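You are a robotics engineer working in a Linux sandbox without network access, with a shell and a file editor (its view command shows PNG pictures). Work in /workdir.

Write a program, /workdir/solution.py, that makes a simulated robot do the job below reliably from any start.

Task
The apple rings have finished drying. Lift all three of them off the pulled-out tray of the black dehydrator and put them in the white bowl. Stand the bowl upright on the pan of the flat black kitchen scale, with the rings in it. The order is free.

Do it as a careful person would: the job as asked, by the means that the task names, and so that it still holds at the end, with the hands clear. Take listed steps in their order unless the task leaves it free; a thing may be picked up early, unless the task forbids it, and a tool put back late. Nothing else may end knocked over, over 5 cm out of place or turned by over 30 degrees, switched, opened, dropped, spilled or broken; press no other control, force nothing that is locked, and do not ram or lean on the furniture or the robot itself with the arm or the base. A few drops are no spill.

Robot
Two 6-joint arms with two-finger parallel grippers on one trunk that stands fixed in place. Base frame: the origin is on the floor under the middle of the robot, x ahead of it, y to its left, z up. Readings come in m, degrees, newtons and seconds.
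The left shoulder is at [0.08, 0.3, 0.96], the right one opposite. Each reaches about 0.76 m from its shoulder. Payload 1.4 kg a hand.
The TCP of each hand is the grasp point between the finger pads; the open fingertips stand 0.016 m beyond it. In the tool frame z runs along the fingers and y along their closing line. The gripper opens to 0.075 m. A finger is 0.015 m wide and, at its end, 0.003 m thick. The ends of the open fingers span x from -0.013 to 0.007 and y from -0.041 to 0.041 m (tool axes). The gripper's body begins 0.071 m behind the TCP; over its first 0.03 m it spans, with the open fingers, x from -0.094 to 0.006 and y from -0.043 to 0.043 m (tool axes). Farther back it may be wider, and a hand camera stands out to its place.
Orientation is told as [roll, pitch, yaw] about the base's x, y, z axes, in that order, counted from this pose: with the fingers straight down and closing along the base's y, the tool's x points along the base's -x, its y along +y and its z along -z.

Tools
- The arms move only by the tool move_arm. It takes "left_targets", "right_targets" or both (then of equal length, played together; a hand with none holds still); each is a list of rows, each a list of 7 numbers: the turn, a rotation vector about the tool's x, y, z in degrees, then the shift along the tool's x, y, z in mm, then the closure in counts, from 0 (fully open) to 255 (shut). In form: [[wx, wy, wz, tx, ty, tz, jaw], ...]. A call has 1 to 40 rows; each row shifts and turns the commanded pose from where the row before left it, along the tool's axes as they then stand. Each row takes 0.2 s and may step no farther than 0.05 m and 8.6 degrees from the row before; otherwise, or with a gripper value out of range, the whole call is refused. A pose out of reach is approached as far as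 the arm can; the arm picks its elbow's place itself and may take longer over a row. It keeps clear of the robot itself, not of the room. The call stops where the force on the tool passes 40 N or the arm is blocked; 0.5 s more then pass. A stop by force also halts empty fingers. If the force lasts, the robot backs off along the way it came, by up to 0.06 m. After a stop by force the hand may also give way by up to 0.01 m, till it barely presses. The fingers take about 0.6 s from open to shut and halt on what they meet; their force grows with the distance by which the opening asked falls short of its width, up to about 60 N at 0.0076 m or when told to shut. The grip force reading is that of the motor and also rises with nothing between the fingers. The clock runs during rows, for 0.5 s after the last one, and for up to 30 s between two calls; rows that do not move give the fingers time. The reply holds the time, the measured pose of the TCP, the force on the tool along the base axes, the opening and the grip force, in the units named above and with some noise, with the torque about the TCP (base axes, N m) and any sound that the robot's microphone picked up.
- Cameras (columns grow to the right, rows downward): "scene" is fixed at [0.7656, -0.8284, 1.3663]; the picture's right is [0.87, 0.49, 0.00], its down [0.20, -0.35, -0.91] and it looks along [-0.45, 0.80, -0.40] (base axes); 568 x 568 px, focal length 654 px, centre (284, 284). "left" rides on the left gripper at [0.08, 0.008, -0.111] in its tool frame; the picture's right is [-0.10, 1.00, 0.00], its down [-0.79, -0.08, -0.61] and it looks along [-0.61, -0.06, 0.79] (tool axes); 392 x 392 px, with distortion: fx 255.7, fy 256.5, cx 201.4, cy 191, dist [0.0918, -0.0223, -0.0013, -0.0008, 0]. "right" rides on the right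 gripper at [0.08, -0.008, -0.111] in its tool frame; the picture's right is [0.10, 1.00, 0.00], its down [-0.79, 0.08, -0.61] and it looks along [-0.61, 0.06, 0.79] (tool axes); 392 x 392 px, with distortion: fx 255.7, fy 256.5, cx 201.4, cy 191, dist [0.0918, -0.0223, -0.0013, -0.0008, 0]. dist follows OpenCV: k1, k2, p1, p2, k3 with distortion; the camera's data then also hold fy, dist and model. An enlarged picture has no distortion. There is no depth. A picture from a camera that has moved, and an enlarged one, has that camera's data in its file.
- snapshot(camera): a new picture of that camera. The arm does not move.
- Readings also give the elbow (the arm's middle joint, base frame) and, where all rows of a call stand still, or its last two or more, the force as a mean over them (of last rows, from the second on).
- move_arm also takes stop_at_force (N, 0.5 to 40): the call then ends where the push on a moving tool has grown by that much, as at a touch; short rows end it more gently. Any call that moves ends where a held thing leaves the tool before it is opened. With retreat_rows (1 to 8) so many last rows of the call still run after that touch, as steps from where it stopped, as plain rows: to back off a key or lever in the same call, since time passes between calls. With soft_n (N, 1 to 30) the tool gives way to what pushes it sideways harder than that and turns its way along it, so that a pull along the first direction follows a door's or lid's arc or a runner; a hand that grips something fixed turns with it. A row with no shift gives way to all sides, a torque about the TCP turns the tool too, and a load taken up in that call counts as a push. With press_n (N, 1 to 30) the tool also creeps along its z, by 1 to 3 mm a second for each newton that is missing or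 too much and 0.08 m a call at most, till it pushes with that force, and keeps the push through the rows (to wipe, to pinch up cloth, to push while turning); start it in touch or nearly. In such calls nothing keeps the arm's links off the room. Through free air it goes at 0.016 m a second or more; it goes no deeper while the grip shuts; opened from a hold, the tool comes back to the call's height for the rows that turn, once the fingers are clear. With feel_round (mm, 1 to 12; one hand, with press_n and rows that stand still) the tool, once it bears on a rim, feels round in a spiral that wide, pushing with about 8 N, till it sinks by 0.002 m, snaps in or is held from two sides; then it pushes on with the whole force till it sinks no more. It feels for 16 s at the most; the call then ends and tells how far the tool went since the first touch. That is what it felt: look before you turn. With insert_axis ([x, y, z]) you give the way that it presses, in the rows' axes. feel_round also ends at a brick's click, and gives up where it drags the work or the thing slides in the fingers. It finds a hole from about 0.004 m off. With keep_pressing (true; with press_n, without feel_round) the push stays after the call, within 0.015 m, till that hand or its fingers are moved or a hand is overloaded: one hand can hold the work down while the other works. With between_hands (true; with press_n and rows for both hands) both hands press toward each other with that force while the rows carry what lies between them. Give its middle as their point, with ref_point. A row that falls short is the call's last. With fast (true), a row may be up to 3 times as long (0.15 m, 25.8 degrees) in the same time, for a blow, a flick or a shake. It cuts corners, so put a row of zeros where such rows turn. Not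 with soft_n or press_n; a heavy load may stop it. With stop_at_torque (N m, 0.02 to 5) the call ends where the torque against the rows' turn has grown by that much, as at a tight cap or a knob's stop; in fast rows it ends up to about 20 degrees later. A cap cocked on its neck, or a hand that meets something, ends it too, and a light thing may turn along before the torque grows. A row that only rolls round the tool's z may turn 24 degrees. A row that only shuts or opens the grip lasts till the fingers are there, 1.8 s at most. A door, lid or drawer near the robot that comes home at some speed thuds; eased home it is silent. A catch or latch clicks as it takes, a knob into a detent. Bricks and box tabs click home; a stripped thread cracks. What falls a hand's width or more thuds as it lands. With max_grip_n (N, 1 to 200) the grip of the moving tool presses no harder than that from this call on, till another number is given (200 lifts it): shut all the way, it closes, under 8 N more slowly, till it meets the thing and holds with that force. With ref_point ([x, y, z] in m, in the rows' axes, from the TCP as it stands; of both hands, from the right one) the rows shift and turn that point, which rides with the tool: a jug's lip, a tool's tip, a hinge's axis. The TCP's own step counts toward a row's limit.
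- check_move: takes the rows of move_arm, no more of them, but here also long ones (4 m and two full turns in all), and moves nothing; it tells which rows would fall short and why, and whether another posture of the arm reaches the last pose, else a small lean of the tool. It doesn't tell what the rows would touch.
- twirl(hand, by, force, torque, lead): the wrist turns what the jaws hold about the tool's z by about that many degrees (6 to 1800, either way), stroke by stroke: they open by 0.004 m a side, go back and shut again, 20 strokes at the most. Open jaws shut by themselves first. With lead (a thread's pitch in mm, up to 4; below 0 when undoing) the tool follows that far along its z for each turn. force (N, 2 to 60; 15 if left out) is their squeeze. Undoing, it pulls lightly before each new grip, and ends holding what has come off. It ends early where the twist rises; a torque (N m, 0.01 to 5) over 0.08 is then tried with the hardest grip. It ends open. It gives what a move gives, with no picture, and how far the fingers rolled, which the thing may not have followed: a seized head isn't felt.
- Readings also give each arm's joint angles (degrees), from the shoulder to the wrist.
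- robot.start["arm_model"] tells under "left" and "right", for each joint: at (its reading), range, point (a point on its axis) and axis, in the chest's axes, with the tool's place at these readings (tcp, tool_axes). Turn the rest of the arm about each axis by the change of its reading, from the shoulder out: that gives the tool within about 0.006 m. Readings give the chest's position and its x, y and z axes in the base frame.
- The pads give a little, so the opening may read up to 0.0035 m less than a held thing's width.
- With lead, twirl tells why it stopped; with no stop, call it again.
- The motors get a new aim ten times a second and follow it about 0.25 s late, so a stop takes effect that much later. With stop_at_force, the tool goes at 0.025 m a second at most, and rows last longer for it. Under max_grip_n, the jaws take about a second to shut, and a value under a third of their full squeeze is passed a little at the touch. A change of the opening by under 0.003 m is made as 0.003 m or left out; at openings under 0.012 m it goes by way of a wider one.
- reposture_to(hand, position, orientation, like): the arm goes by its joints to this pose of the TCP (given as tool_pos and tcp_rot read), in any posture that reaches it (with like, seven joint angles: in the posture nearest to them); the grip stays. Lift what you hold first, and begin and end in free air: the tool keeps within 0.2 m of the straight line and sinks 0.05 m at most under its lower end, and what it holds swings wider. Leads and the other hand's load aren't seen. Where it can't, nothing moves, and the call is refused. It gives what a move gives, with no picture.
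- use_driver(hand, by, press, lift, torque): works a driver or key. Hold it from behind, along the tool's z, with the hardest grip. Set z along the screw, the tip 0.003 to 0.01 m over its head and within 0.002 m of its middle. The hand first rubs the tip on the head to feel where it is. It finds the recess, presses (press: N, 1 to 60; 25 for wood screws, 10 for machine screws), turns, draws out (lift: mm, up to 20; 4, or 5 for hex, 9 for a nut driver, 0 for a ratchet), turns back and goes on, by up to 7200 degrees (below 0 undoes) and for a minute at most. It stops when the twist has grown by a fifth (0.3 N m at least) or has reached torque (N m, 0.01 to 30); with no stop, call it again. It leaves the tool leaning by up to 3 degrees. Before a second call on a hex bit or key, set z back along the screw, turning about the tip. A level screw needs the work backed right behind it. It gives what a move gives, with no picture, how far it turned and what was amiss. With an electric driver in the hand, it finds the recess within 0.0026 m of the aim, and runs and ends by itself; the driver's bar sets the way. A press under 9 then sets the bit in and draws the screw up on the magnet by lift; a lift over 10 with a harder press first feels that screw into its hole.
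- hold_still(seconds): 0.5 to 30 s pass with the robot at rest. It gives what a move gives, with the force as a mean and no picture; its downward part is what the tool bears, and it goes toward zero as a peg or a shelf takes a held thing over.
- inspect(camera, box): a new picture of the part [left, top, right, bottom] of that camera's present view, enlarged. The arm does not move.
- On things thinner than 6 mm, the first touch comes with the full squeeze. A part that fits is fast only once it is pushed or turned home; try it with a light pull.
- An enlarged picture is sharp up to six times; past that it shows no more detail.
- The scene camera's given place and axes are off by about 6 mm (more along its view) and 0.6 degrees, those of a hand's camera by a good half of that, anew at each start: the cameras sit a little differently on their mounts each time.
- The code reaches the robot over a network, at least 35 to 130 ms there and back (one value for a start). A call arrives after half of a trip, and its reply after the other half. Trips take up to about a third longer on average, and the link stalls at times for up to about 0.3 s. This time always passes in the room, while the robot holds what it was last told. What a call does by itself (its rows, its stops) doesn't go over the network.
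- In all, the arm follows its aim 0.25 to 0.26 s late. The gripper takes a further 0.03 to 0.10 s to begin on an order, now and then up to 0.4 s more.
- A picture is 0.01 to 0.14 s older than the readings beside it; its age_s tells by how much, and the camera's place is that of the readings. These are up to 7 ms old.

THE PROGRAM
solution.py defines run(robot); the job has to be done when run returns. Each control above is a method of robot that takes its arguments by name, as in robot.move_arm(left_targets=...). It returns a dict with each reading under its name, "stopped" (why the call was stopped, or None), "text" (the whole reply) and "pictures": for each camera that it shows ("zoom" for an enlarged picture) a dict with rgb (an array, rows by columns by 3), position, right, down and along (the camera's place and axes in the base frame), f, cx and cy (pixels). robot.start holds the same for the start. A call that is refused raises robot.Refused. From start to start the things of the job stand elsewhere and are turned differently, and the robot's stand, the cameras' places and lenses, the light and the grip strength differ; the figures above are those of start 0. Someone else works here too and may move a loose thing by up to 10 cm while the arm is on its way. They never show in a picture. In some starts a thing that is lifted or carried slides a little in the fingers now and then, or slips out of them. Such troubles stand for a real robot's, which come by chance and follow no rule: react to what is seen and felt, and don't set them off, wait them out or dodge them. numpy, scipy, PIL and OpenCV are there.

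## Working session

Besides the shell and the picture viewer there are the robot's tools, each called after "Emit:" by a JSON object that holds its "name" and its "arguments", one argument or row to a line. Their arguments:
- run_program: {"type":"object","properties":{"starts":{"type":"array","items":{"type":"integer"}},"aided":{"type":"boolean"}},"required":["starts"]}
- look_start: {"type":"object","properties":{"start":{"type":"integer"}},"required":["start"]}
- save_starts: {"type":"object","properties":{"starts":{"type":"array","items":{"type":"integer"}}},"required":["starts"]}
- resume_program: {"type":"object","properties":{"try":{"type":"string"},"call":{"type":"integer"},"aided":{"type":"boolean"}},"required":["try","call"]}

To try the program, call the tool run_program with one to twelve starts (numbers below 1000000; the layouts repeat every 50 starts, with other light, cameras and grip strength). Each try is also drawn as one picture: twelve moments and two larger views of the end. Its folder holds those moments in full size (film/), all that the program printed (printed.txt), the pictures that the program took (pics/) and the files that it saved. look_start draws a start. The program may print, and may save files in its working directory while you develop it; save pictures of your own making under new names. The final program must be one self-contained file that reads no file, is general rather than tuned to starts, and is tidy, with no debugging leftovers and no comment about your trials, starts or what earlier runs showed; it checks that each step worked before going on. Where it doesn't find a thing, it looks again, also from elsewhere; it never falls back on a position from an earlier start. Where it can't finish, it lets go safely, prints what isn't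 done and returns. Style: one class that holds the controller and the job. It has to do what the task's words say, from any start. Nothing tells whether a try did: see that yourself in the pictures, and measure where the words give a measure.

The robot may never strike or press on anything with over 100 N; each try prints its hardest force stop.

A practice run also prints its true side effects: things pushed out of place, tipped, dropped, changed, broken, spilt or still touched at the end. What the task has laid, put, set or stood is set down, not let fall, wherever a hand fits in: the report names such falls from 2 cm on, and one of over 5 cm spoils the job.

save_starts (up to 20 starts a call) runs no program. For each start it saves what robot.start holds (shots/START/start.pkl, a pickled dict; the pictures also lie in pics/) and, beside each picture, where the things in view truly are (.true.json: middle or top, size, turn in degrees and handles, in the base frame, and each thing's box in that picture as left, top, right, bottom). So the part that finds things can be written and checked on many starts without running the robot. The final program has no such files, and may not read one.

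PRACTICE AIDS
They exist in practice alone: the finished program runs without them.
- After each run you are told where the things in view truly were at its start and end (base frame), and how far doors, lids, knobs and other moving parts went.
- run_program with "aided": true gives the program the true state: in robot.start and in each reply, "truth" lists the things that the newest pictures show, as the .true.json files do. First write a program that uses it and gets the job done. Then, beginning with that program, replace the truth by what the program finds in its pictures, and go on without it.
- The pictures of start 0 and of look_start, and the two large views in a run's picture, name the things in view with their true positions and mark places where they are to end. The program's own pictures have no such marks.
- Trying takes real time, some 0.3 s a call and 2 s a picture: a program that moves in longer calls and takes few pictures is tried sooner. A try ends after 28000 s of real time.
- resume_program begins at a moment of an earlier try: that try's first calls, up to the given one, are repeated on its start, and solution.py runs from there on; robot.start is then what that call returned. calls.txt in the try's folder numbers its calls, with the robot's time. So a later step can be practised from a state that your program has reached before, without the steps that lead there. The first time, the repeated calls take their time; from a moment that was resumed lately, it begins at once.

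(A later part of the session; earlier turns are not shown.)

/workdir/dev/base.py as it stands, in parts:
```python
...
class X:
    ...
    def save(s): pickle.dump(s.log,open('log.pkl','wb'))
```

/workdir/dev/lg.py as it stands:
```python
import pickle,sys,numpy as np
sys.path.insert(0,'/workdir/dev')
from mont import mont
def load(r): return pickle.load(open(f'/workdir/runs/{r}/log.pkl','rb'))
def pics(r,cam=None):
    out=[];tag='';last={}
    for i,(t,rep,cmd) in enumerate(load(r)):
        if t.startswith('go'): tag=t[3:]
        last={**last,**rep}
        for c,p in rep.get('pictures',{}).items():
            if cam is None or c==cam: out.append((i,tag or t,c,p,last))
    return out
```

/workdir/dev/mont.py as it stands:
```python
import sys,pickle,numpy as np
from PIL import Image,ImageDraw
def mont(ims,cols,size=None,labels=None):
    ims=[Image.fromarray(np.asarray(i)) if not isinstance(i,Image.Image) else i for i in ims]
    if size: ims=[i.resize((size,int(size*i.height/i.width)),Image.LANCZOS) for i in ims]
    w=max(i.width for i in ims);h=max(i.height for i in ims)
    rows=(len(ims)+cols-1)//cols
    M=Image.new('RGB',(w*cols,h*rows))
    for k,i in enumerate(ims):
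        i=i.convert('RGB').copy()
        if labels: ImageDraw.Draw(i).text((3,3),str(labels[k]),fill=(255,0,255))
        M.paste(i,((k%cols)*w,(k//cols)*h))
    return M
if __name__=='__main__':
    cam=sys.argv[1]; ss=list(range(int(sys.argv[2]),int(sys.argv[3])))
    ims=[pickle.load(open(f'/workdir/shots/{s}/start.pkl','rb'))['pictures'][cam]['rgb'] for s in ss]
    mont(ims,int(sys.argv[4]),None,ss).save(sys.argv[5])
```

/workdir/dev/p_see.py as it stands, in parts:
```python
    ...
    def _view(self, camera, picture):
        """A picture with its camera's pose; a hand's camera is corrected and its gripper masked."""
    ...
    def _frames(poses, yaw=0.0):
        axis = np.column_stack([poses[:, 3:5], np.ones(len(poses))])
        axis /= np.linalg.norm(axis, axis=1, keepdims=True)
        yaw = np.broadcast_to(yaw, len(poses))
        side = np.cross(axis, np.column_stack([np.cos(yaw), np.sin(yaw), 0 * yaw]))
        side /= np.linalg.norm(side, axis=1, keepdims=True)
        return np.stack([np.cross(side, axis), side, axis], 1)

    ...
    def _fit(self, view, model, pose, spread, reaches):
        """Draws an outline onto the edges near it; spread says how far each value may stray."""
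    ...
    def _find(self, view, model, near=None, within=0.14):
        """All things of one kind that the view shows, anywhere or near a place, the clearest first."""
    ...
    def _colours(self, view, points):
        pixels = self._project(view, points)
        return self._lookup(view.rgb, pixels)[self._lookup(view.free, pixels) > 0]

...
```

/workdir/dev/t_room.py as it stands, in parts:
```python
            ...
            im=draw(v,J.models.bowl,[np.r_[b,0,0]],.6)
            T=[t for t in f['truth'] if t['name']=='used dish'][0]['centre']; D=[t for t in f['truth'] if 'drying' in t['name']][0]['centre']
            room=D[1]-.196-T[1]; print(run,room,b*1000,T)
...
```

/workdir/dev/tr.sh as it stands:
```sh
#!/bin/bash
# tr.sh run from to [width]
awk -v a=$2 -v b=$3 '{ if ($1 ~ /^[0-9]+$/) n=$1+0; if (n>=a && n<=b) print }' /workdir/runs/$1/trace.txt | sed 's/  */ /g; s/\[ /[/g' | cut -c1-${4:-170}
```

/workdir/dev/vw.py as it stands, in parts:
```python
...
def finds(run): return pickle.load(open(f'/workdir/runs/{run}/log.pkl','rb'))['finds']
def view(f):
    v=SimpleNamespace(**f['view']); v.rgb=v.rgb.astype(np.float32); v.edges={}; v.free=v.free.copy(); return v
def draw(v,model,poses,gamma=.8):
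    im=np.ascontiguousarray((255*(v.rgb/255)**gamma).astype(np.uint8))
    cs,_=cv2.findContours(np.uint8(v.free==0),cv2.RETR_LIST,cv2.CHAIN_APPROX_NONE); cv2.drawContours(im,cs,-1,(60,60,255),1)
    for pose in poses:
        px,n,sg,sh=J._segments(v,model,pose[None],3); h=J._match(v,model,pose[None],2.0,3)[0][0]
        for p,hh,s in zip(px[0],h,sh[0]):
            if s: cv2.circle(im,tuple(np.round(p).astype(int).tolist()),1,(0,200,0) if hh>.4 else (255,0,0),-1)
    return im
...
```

View /workdir/dev/a.png

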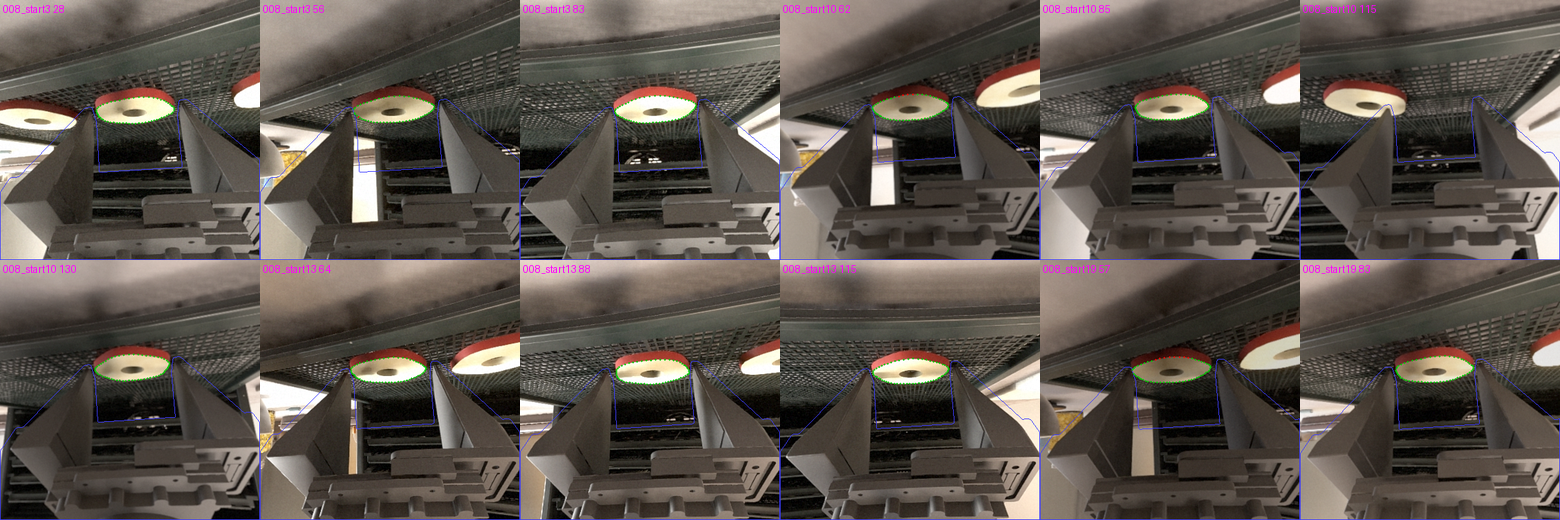

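```bash
cd /workdir/dev; sed -i "s/if t\['name'\]=='used dish'\]/if t['name']=='used dish' and 'centre' in t]/" t_room.py; python3 t_room.py 008_start10 008_start13 008_start19
```

```text
008_start10 0.09499999999999997 [ 541.7 -143.7  911.9] [0.545, -0.141, 0.944]
008_start13 0.092 [624.  -35.3 901.3] [0.62, -0.038, 0.944]
008_start19 0.09699999999999998 [ 588.6 -141.1  905.3] [0.591, -0.143, 0.944]
```

View /workdir/dev/a.png

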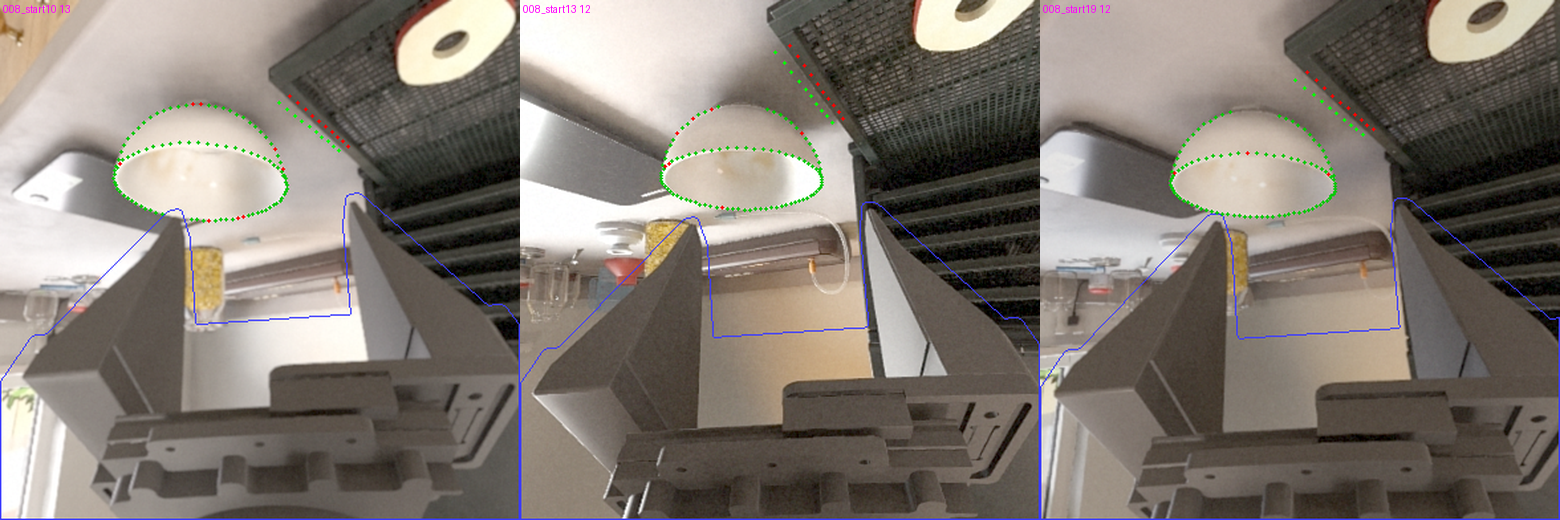

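```bash
cd /workdir; dev/tr.sh 008_start13 172 200 200; python3 - <<'E'
import pickle,numpy as np
np.set_printoptions(precision=1,suppress=True)
L=pickle.load(open('/workdir/runs/008_start13/log.pkl','rb'))
for n,h,aim,r in L['moves']:
    if 175<=n<=186: print(n,h,aim[0]*1000,np.array(r[h+'_tool_pos'])*1000,r[h+'_tcp_rot'],r[h+'_wrist_force'],r[h+'_grip_width'],r['time'])
E
```

```text
173 t226 go r [534.3 -222. 1010.5] tilt17 n2 err [0.5 2. -0.8] 0.5deg trail [13.5 2.4 21. ] w12.2
174 t226 FIND r bowl [605.9 -213.6 954.8] s0.62 tilt[1.4 -1.2] e[-1.1 5.4 9.8];
174 t226 FIND r scale [584.3 -227.9 931.9] s0.67 tilt[0.7 0.6] e[4.3 2.1 3.9];
174 t226 beneath [603.2 -226.4 932.4]
176 t229 go r [532.1 -230.9 1007. ] tilt18 n2 err [0.9 -0.8 -0.4] 0.2deg trail [10.9 2.5 28.6] w12.2
182 t236 go r [532.1 -230.9 986.6] tilt18 n6 err [0.9 0.6 4.1] 0.5deg trail [9.9 3.5 -0.4] w12.2
183 t237 grip r 35 -> w34.9 F0.0
184 t238 go r [528.4 -230. 1051.2] tilt20 n1 err [2.7 -0.9 0.6] 1.1deg trail [-0.2 4. -3.7] w34.9
185 t240 grip r 75 -> w74.9 F0.1
186 t243 go r [531.4 -226.6 1092.4] tilt35 n1 err [2.3 1.7 -9.6] 1.3deg trail [-2.1 1.9 6.7] w74.9
187 t243 FIND r bowl [611.7 -228. 935.2] s0.80 tilt[-1.1 -0.4] e[5.7 6. 7.2];
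188 t245 go r [459.9 -234.9 1080. ] tilt25 n1 err [-1.8 0.2 6.1] 1.1deg trail [-0.3 1.7 0.5] w74.9
189 t245 FIND r scale ('true', [0.58, -0.23, 0.919], 0)
190 t245 FIND s scale ('true', [0.58, -0.23, 0.919], 0)
191 t252 go r [407.5 -127.5 1081.1] tilt20 n1 err [-3.2 0.3 3.9] 0.6deg trail [2.9 1.3 -3.3] w74.9
192 t252 FIND r scale ('true', [0.58, -0.23, 0.919], 0)
193 t257 go r [447.9 -290.6 1081.1] tilt20 n1 err [-2.8 -0.1 -3.7] 0.8deg trail [5.6 1.4 0.4] w74.9
194 t257 FIND r scale [582.1 -223.3 926.7] s0.73 tilt[1. 0.8] e[2.1 6.7 -1.3];
194 t257 _CLEAR_HANDS
195 t261 go r [299.9 -300.1 1055. ] tilt15 n1 err [5.8 2. -1.8] 0.5deg trail [-0.2 -0.6 2.2] w74.9
175 right [ 545.6 -228.5 1028. ] [ 533.8 -230.3  999.8] [17.9, -1.4, -82.5] [6.3, 0.9, -3.7] 0.0122 228.5
176 right [ 543.9 -229.2 1035.2] [ 533.  -231.7 1006.6] [18.8, -2.0, -82.2] [3.9, 0.9, -4.7] 0.0122 229.3
177 right [ 543.  -228.4 1015.2] [ 531.9 -231.5  992.5] [19.8, -2.3, -82.1] [12.1, 0.1, 0.4] 0.0122 230.9
178 right [ 543.2 -227.8 1009.4] [ 531.7 -231.1  991.7] [20.0, -2.2, -82.3] [5.3, 0.2, -0.4] 0.0122 231.9
179 right [ 543.6 -227.6 1004.3] [ 531.6 -231.6  991.2] [20.1, -2.1, -82.4] [-0.9, -0.2, -3.0] 0.0122 232.9
180 right [ 544.1 -226.9  999.7] [ 532.7 -231.1  991.4] [19.5, -2.0, -82.4] [-5.1, 0.6, -2.7] 0.0122 233.9
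181 right [ 543.5 -226.8  994.9] [ 532.7 -230.9  991.3] [19.5, -2.0, -82.3] [-2.6, -0.6, -1.1] 0.0122 234.7
182 right [ 542.9 -226.8  990.3] [ 533.  -230.3  990.7] [19.5, -2.0, -82.3] [-1.7, -0.6, 1.4] 0.0122 235.5
183 right [ 542.9 -226.8  990.3] [ 540.4 -229.8  993.3] [21.4, -2.2, -82.3] [-0.3, -0.5, 0.0] 0.0349 236.9
184 right [ 530.9 -226.9 1048.1] [ 531.1 -230.9 1051.8] [22.5, -2.0, -82.5] [-5.6, -0.7, -3.7] 0.0349 238.5
185 right [ 530.9 -226.9 1048.1] [ 530.8 -230.5 1051.1] [22.0, -2.0, -82.4] [-6.0, -0.5, -2.4] 0.0749 239.9
186 right [ 531.6 -223.  1089.5] [ 533.7 -224.9 1082.8] [0.9, -35.4, 6.6] [3.4, -0.3, 1.4] 0.0749 242.9
```

```bash
cd /workdir/dev; grep -c "FIND r scale (" ../runs/00[78]*/trace.txt; cat > t_sc.py <<'E'
from vw import *
import time
ims=[];lab=[]
m=J.models.scale; chk=m.check
for run in sys.argv[1:]:
    for f in finds(run):
        if f['model']=='scale' and not f['fits'] and f['view']['camera']!='scene':
            v=view(f); T=[t for t in f['truth'] if t['name']=='kitchen scale' and 'centre' in t]
            if not T: continue
            m.check=lambda v,f:True
            fits=J._find(v,m,f['near'],f['within'])[:1]
            m.check=chk
            pose=np.r_[np.array(T[0]['centre'])+[0,0,.009],0,0,0]
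            ft=J._fit(v,m,pose,m.spread,(20,12,6,3,2,2))
            for x in fits+[ft]: print(run,f['n'],(x.place-pose[:3])*1000,np.degrees(x.pose[3:]),'s%.2f shown%.2f disp%.2f'%(x.support,x.shown.mean(),x.hits[-24:].sum()/max(x.shown[-24:].sum(),12)))
            ims.append(draw(v,m,[ft.pose]));lab.append(f"{run} {f['n']}")
mont(ims[:10],5,330,lab[:10]).save('/workdir/dev/a.png')
E
python3 t_sc.py 007_start1 008_start3 008_start10 008_start13 008_start19
```

```text
../runs/007_start1/trace.txt:11
../runs/008_start10/trace.txt:0
../runs/008_start13/trace.txt:3
../runs/008_start19/trace.txt:0
../runs/008_start3/trace.txt:2
007_start1 109 [112.5 386.7  12.2] [-2.5 -0.5  0.1] s0.59 shown0.83 disp0.50
007_start1 109 [ 2.7  1.6 -0.4] [ 0.5 -1.4 -0.8] s0.29 shown0.22 disp0.00
007_start1 111 [ 2.2 -2.5  1.4] [  0.6   0.3 178.7] s0.55 shown0.76 disp0.03
007_start1 111 [ 2.5 -2.7  0.9] [ 0.4  0.  -1.2] s0.66 shown0.45 disp0.00
007_start1 113 [ 93.6 379.   24.4] [-3.1  2.3 -3.1] s0.56 shown0.69 disp0.58
007_start1 113 [0. 0. 0.] [0. 0. 0.] s0.00 shown0.00 disp0.00
007_start1 115 [ 29.5 -19.5 -21.3] [ -0.2  -0.3 179.3] s0.47 shown0.60 disp0.07
007_start1 115 [ 2.8 -6.4  0.4] [ 0.4  0.7 -1.4] s0.39 shown0.26 disp0.00
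007_start1 140 [ 2.6 -0.2  0.7] [ 1.4 -0.  -1.2] s0.87 shown0.65 disp0.92
007_start1 140 [ 2.7 -0.1  0.6] [ 1.3 -0.  -1.2] s0.87 shown0.65 disp0.92
007_start1 161 [ 3.8 -3.2  6.2] [ 0.6  0.3 -1.7] s0.76 shown0.64 disp0.94
007_start1 161 [ 3.8 -3.2  6.2] [ 0.6  0.3 -1.7] s0.77 shown0.64 disp0.95
007_start1 174 [-80.    2.1   2. ] [ -0.5   0.1 178.7] s0.43 shown0.65 disp0.29
007_start1 174 [3.5 0.4 1.7] [ 1.   0.5 -1.2] s0.53 shown0.59 disp0.71
007_start1 177 [ 4.3 -0.1  1.6] [ 0.1 -0.2 -1. ] s0.68 shown0.86 disp0.92
007_start1 177 [ 4.2 -0.2  1.1] [ 0.6 -0.2 -1.1] s0.67 shown0.86 disp0.90
007_start1 179 [ 41.9 412.6  11.6] [  0.2  -1.3 269.8] s0.56 shown0.87 disp0.36
007_start1 179 [0.6 2.  0.9] [-0.1  0.7 -1.2] s0.23 shown0.21 disp0.00
007_start1 181 [-10.3  -0.1   2.2] [  0.4   2.2 178.8] s0.43 shown0.74 disp0.24
007_start1 181 [-34.4   0.4   3.2] [ 1.3  2.4 -0.7] s0.29 shown0.38 disp0.00
007_start1 183 [ 33.2 415.2 -27.3] [ -0.7  -0.5 268.8] s0.57 shown0.94 disp0.34
007_start1 183 [0. 0. 0.] [0. 0. 0.] s0.00 shown0.00 disp0.00
007_start1 185 [99.3 19.1 19.2] [  0.1  -0.7 179.5] s0.25 shown0.60 disp0.34
007_start1 185 [ 2.8 -5.7  0.1] [ 0.7  2.4 -0.9] s0.30 shown0.26 disp0.00
008_start3 99 [133.5 426.   15.8] [ -1.6   3.3 342.1] s0.40 shown0.81 disp0.36
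008_start3 99 [0. 0. 0.] [0. 0. 0.] s0.00 shown0.00 disp0.00
008_start3 101 [-19.9 436.4  27.7] [ -3.6   2.4 270.2] s0.50 shown0.64 disp0.41
008_start3 101 [6.  6.1 2.6] [ 1.  -0.7  3.4] s0.26 shown0.27 disp0.00
008_start13 152 [-8.   7.2  1.5] [ -2.    1.7 181.7] s0.61 shown0.91 disp0.25
008_start13 152 [ 4.6  7.  -0.1] [0.8 0.  2.3] s0.87 shown0.96 disp0.92
008_start13 189 [-9.4  7.5 -1.4] [ 0.1 -1.   2.3] s0.55 shown0.91 disp0.38
008_start13 189 [ 3.7  7.8 -0.7] [ 1.7 -0.9  2.2] s0.69 shown0.97 disp0.90
008_start13 192 [ 14.3  20.7 -10.8] [ 0.6 -4.4  7.5] s0.51 shown0.73 disp0.77
008_start13 192 [-18.1   8.1  11. ] [10.6 -1.   3.2] s0.58 shown0.65 disp0.54
```

View /workdir/dev/a.png

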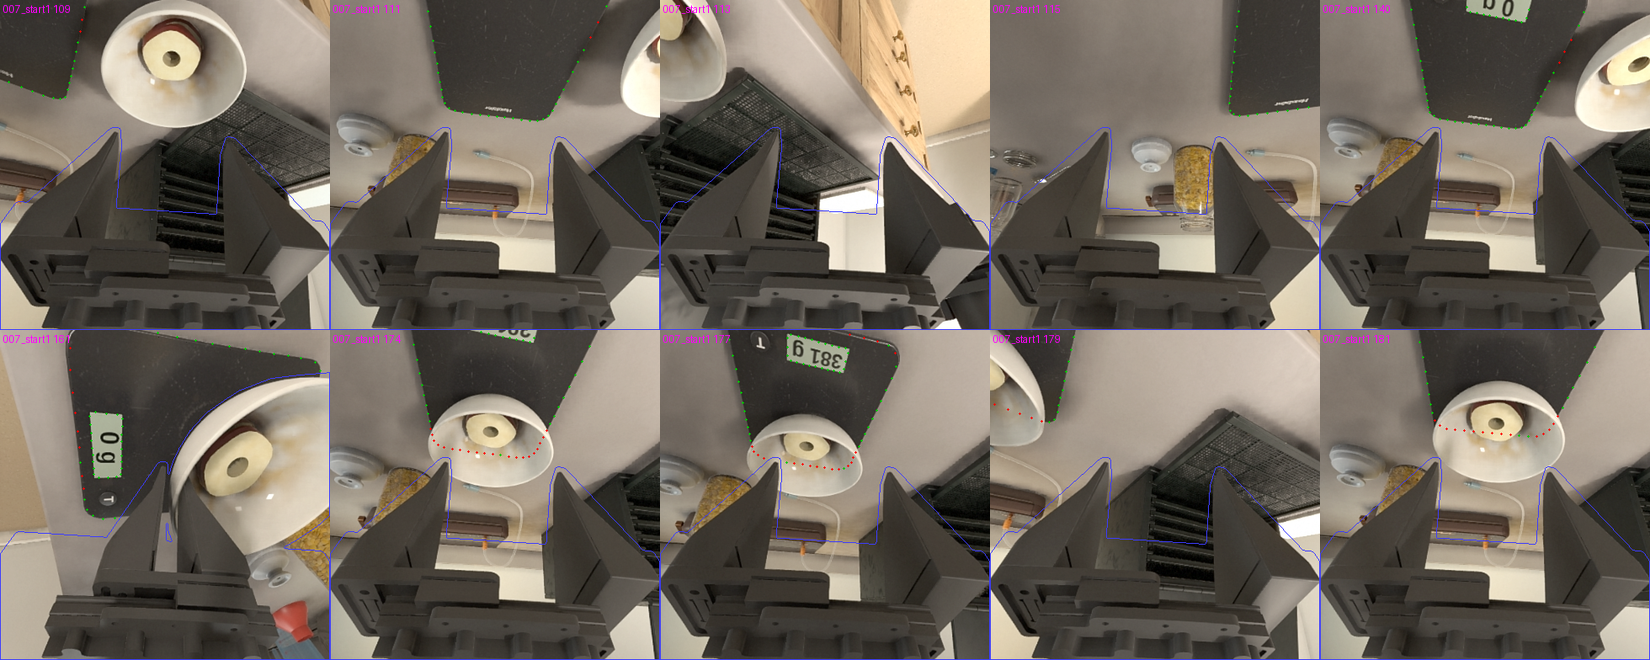

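```bash
cd /workdir/dev; cat t_b.py | head -50; cat > /tmp/t.py <<'E'
import sys; sys.path.insert(0,'/workdir/dev')
from vw import *
import json
out=[]
for s in range(40):
    st=pickle.load(open(f'/workdir/shots/{s}/start.pkl','rb'))
    v=J._view('scene',st['pictures']['scene'])
    fits=J._find(v,J.models.scale)
    for fit in fits:
        g=np.array([[x,y,0] for x in np.linspace(-.096,-.08,4) for y in np.linspace(-.026,.026,8)])
        c=J._colours(v,fit.place+g@J._frames(fit.pose[None],fit.pose[5])[0])
        out.append((s,np.percentile(c,65,axis=0).round().astype(int).tolist()))
print(sorted(out,key=lambda o:o[1][1]))
E
python3 /tmp/t.py
```

```text
import sys,time; sys.path.insert(0,'/workdir/dev')
from lg import *; from final import *; Job=AppleRingJob; from truth import truth
def draw(J,v,model,fits,im=None):
    im=np.ascontiguousarray(v.rgb.astype(np.uint8)) if im is None else im
    for f in fits:
        px,n,sg,sh=J._segments(v,model,f.pose[None],3)
        for p,h,s in zip(px[0],f.hits,sh[0]):
            if s: cv2.circle(im,tuple(np.round(p).astype(int).tolist()),1,(0,200,0) if h>.4 else (255,0,0),-1)
    return im
def data(cams):
    if 'scene' in cams:
      for s in range(40):
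        st=pickle.load(open(f'/workdir/shots/{s}/start.pkl','rb')); J=Job(SimpleNamespace(start=st))
        yield f'S{s}',J,J._view('scene',st['pictures']['scene']),truth(s)
    if 'hand' in cams:
      for r in ['004_start%d'%s for s in (0,3,10,13,19,12)]+['006_start12']:
        L=load(r); st=L[0][1]; J=Job(SimpleNamespace(start=st)); [J._calibrate(h,st['pictures'][h]) for h in HANDS]
        for i,tag,c,p,last in pics(r):
            if c not in HANDS or i<3: continue
            J.reading=last; yield f'{r[2]}.{r[9:]}.{i}{tag}',J,J._view(c,p),last['truth']
if __name__=='__main__':
  m=sys.argv[1]; z,n={'ring':(.934,'apple ring'),'bowl':(.91,'used dish'),'scale':(.928,'kitchen scale')}[m]
  ims=[];lab=[];tp=[];fp=[];tt=[]
  for name,J,v,T in data(sys.argv[2]):
    model=getattr(J.models,m); C=np.array([t['centre'] for t in T if t['name']==n and 'centre' in t]).reshape(-1,3)
    if len(C): C[:,2]+={'ring':.003,'bowl':-.034,'scale':.009}[m]
    t=time.time(); F=J._find(v,model); tt.append(time.time()-t)
    px=J._project(v,C+[0,0,.05*(m=='bowl')]) if len(C) else np.zeros((0,2)); exp=int((J._lookup(v.free,px)>0).sum())
    err=[J._beside(v,C,f.place).min() if len(C) else 1 for f in F]; good=sum(e<.035 for e in err)
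    for e,f in zip(err,F): (tp if e<.035 else fp).append(round(f.support,2))
    if good<exp or good<len(F) or len(F)>len(C):
        print(name,'exp',exp,' '.join('%.0f(%.2f)'%(e*1000,f.support) for e,f in zip(err,F)))
        if not F:
            ck=model.check; model.check=lambda *a:True; F=J._find(v,model)[:1]; model.check=ck
        ims.append(draw(J,v,model,F)); lab.append(name+' '+' '.join('%.2f'%f.support for f in F))
  print('tp',len(tp),np.sort(tp)[:15].round(2),'fp',np.sort(fp).round(2),'t',np.mean(tt),np.max(tt))
  if ims: mont(ims[:20],5,340,lab).save('a.png')
[(28, [100, 110, 100]), (26, [141, 141, 114]), (38, [151, 143, 116]), (24, [143, 146, 135]), (19, [149, 150, 131]), (33, [150, 150, 129]), (4, [139, 152, 148]), (10, [135, 152, 144]), (1, [150, 155, 133]), (6, [148, 157, 143]), (8, [153, 158, 137]), (29, [151, 158, 145]), (0, [153, 165, 157]), (37, [160, 165, 144]), (5, [166, 167, 147]), (16, [161, 168, 149]), (23, [172, 172, 154]), (34, [161, 172, 154]), (17, [165, 173, 155]), (7, [166, 176, 149]), (25, [161, 177, 162]), (21, [170, 182, 168]), (36, [178, 183, 156]), (12, [172, 185, 170]), (22, [185, 187, 159]), (18, [168, 188, 168]), (32, [178, 190, 180]), (15, [184, 195, 178]), (27, [184, 198, 178]), (2, [220, 205, 184]), (20, [205, 208, 174]), (14, [219, 229, 219]), (30, [244, 240, 224])]
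```

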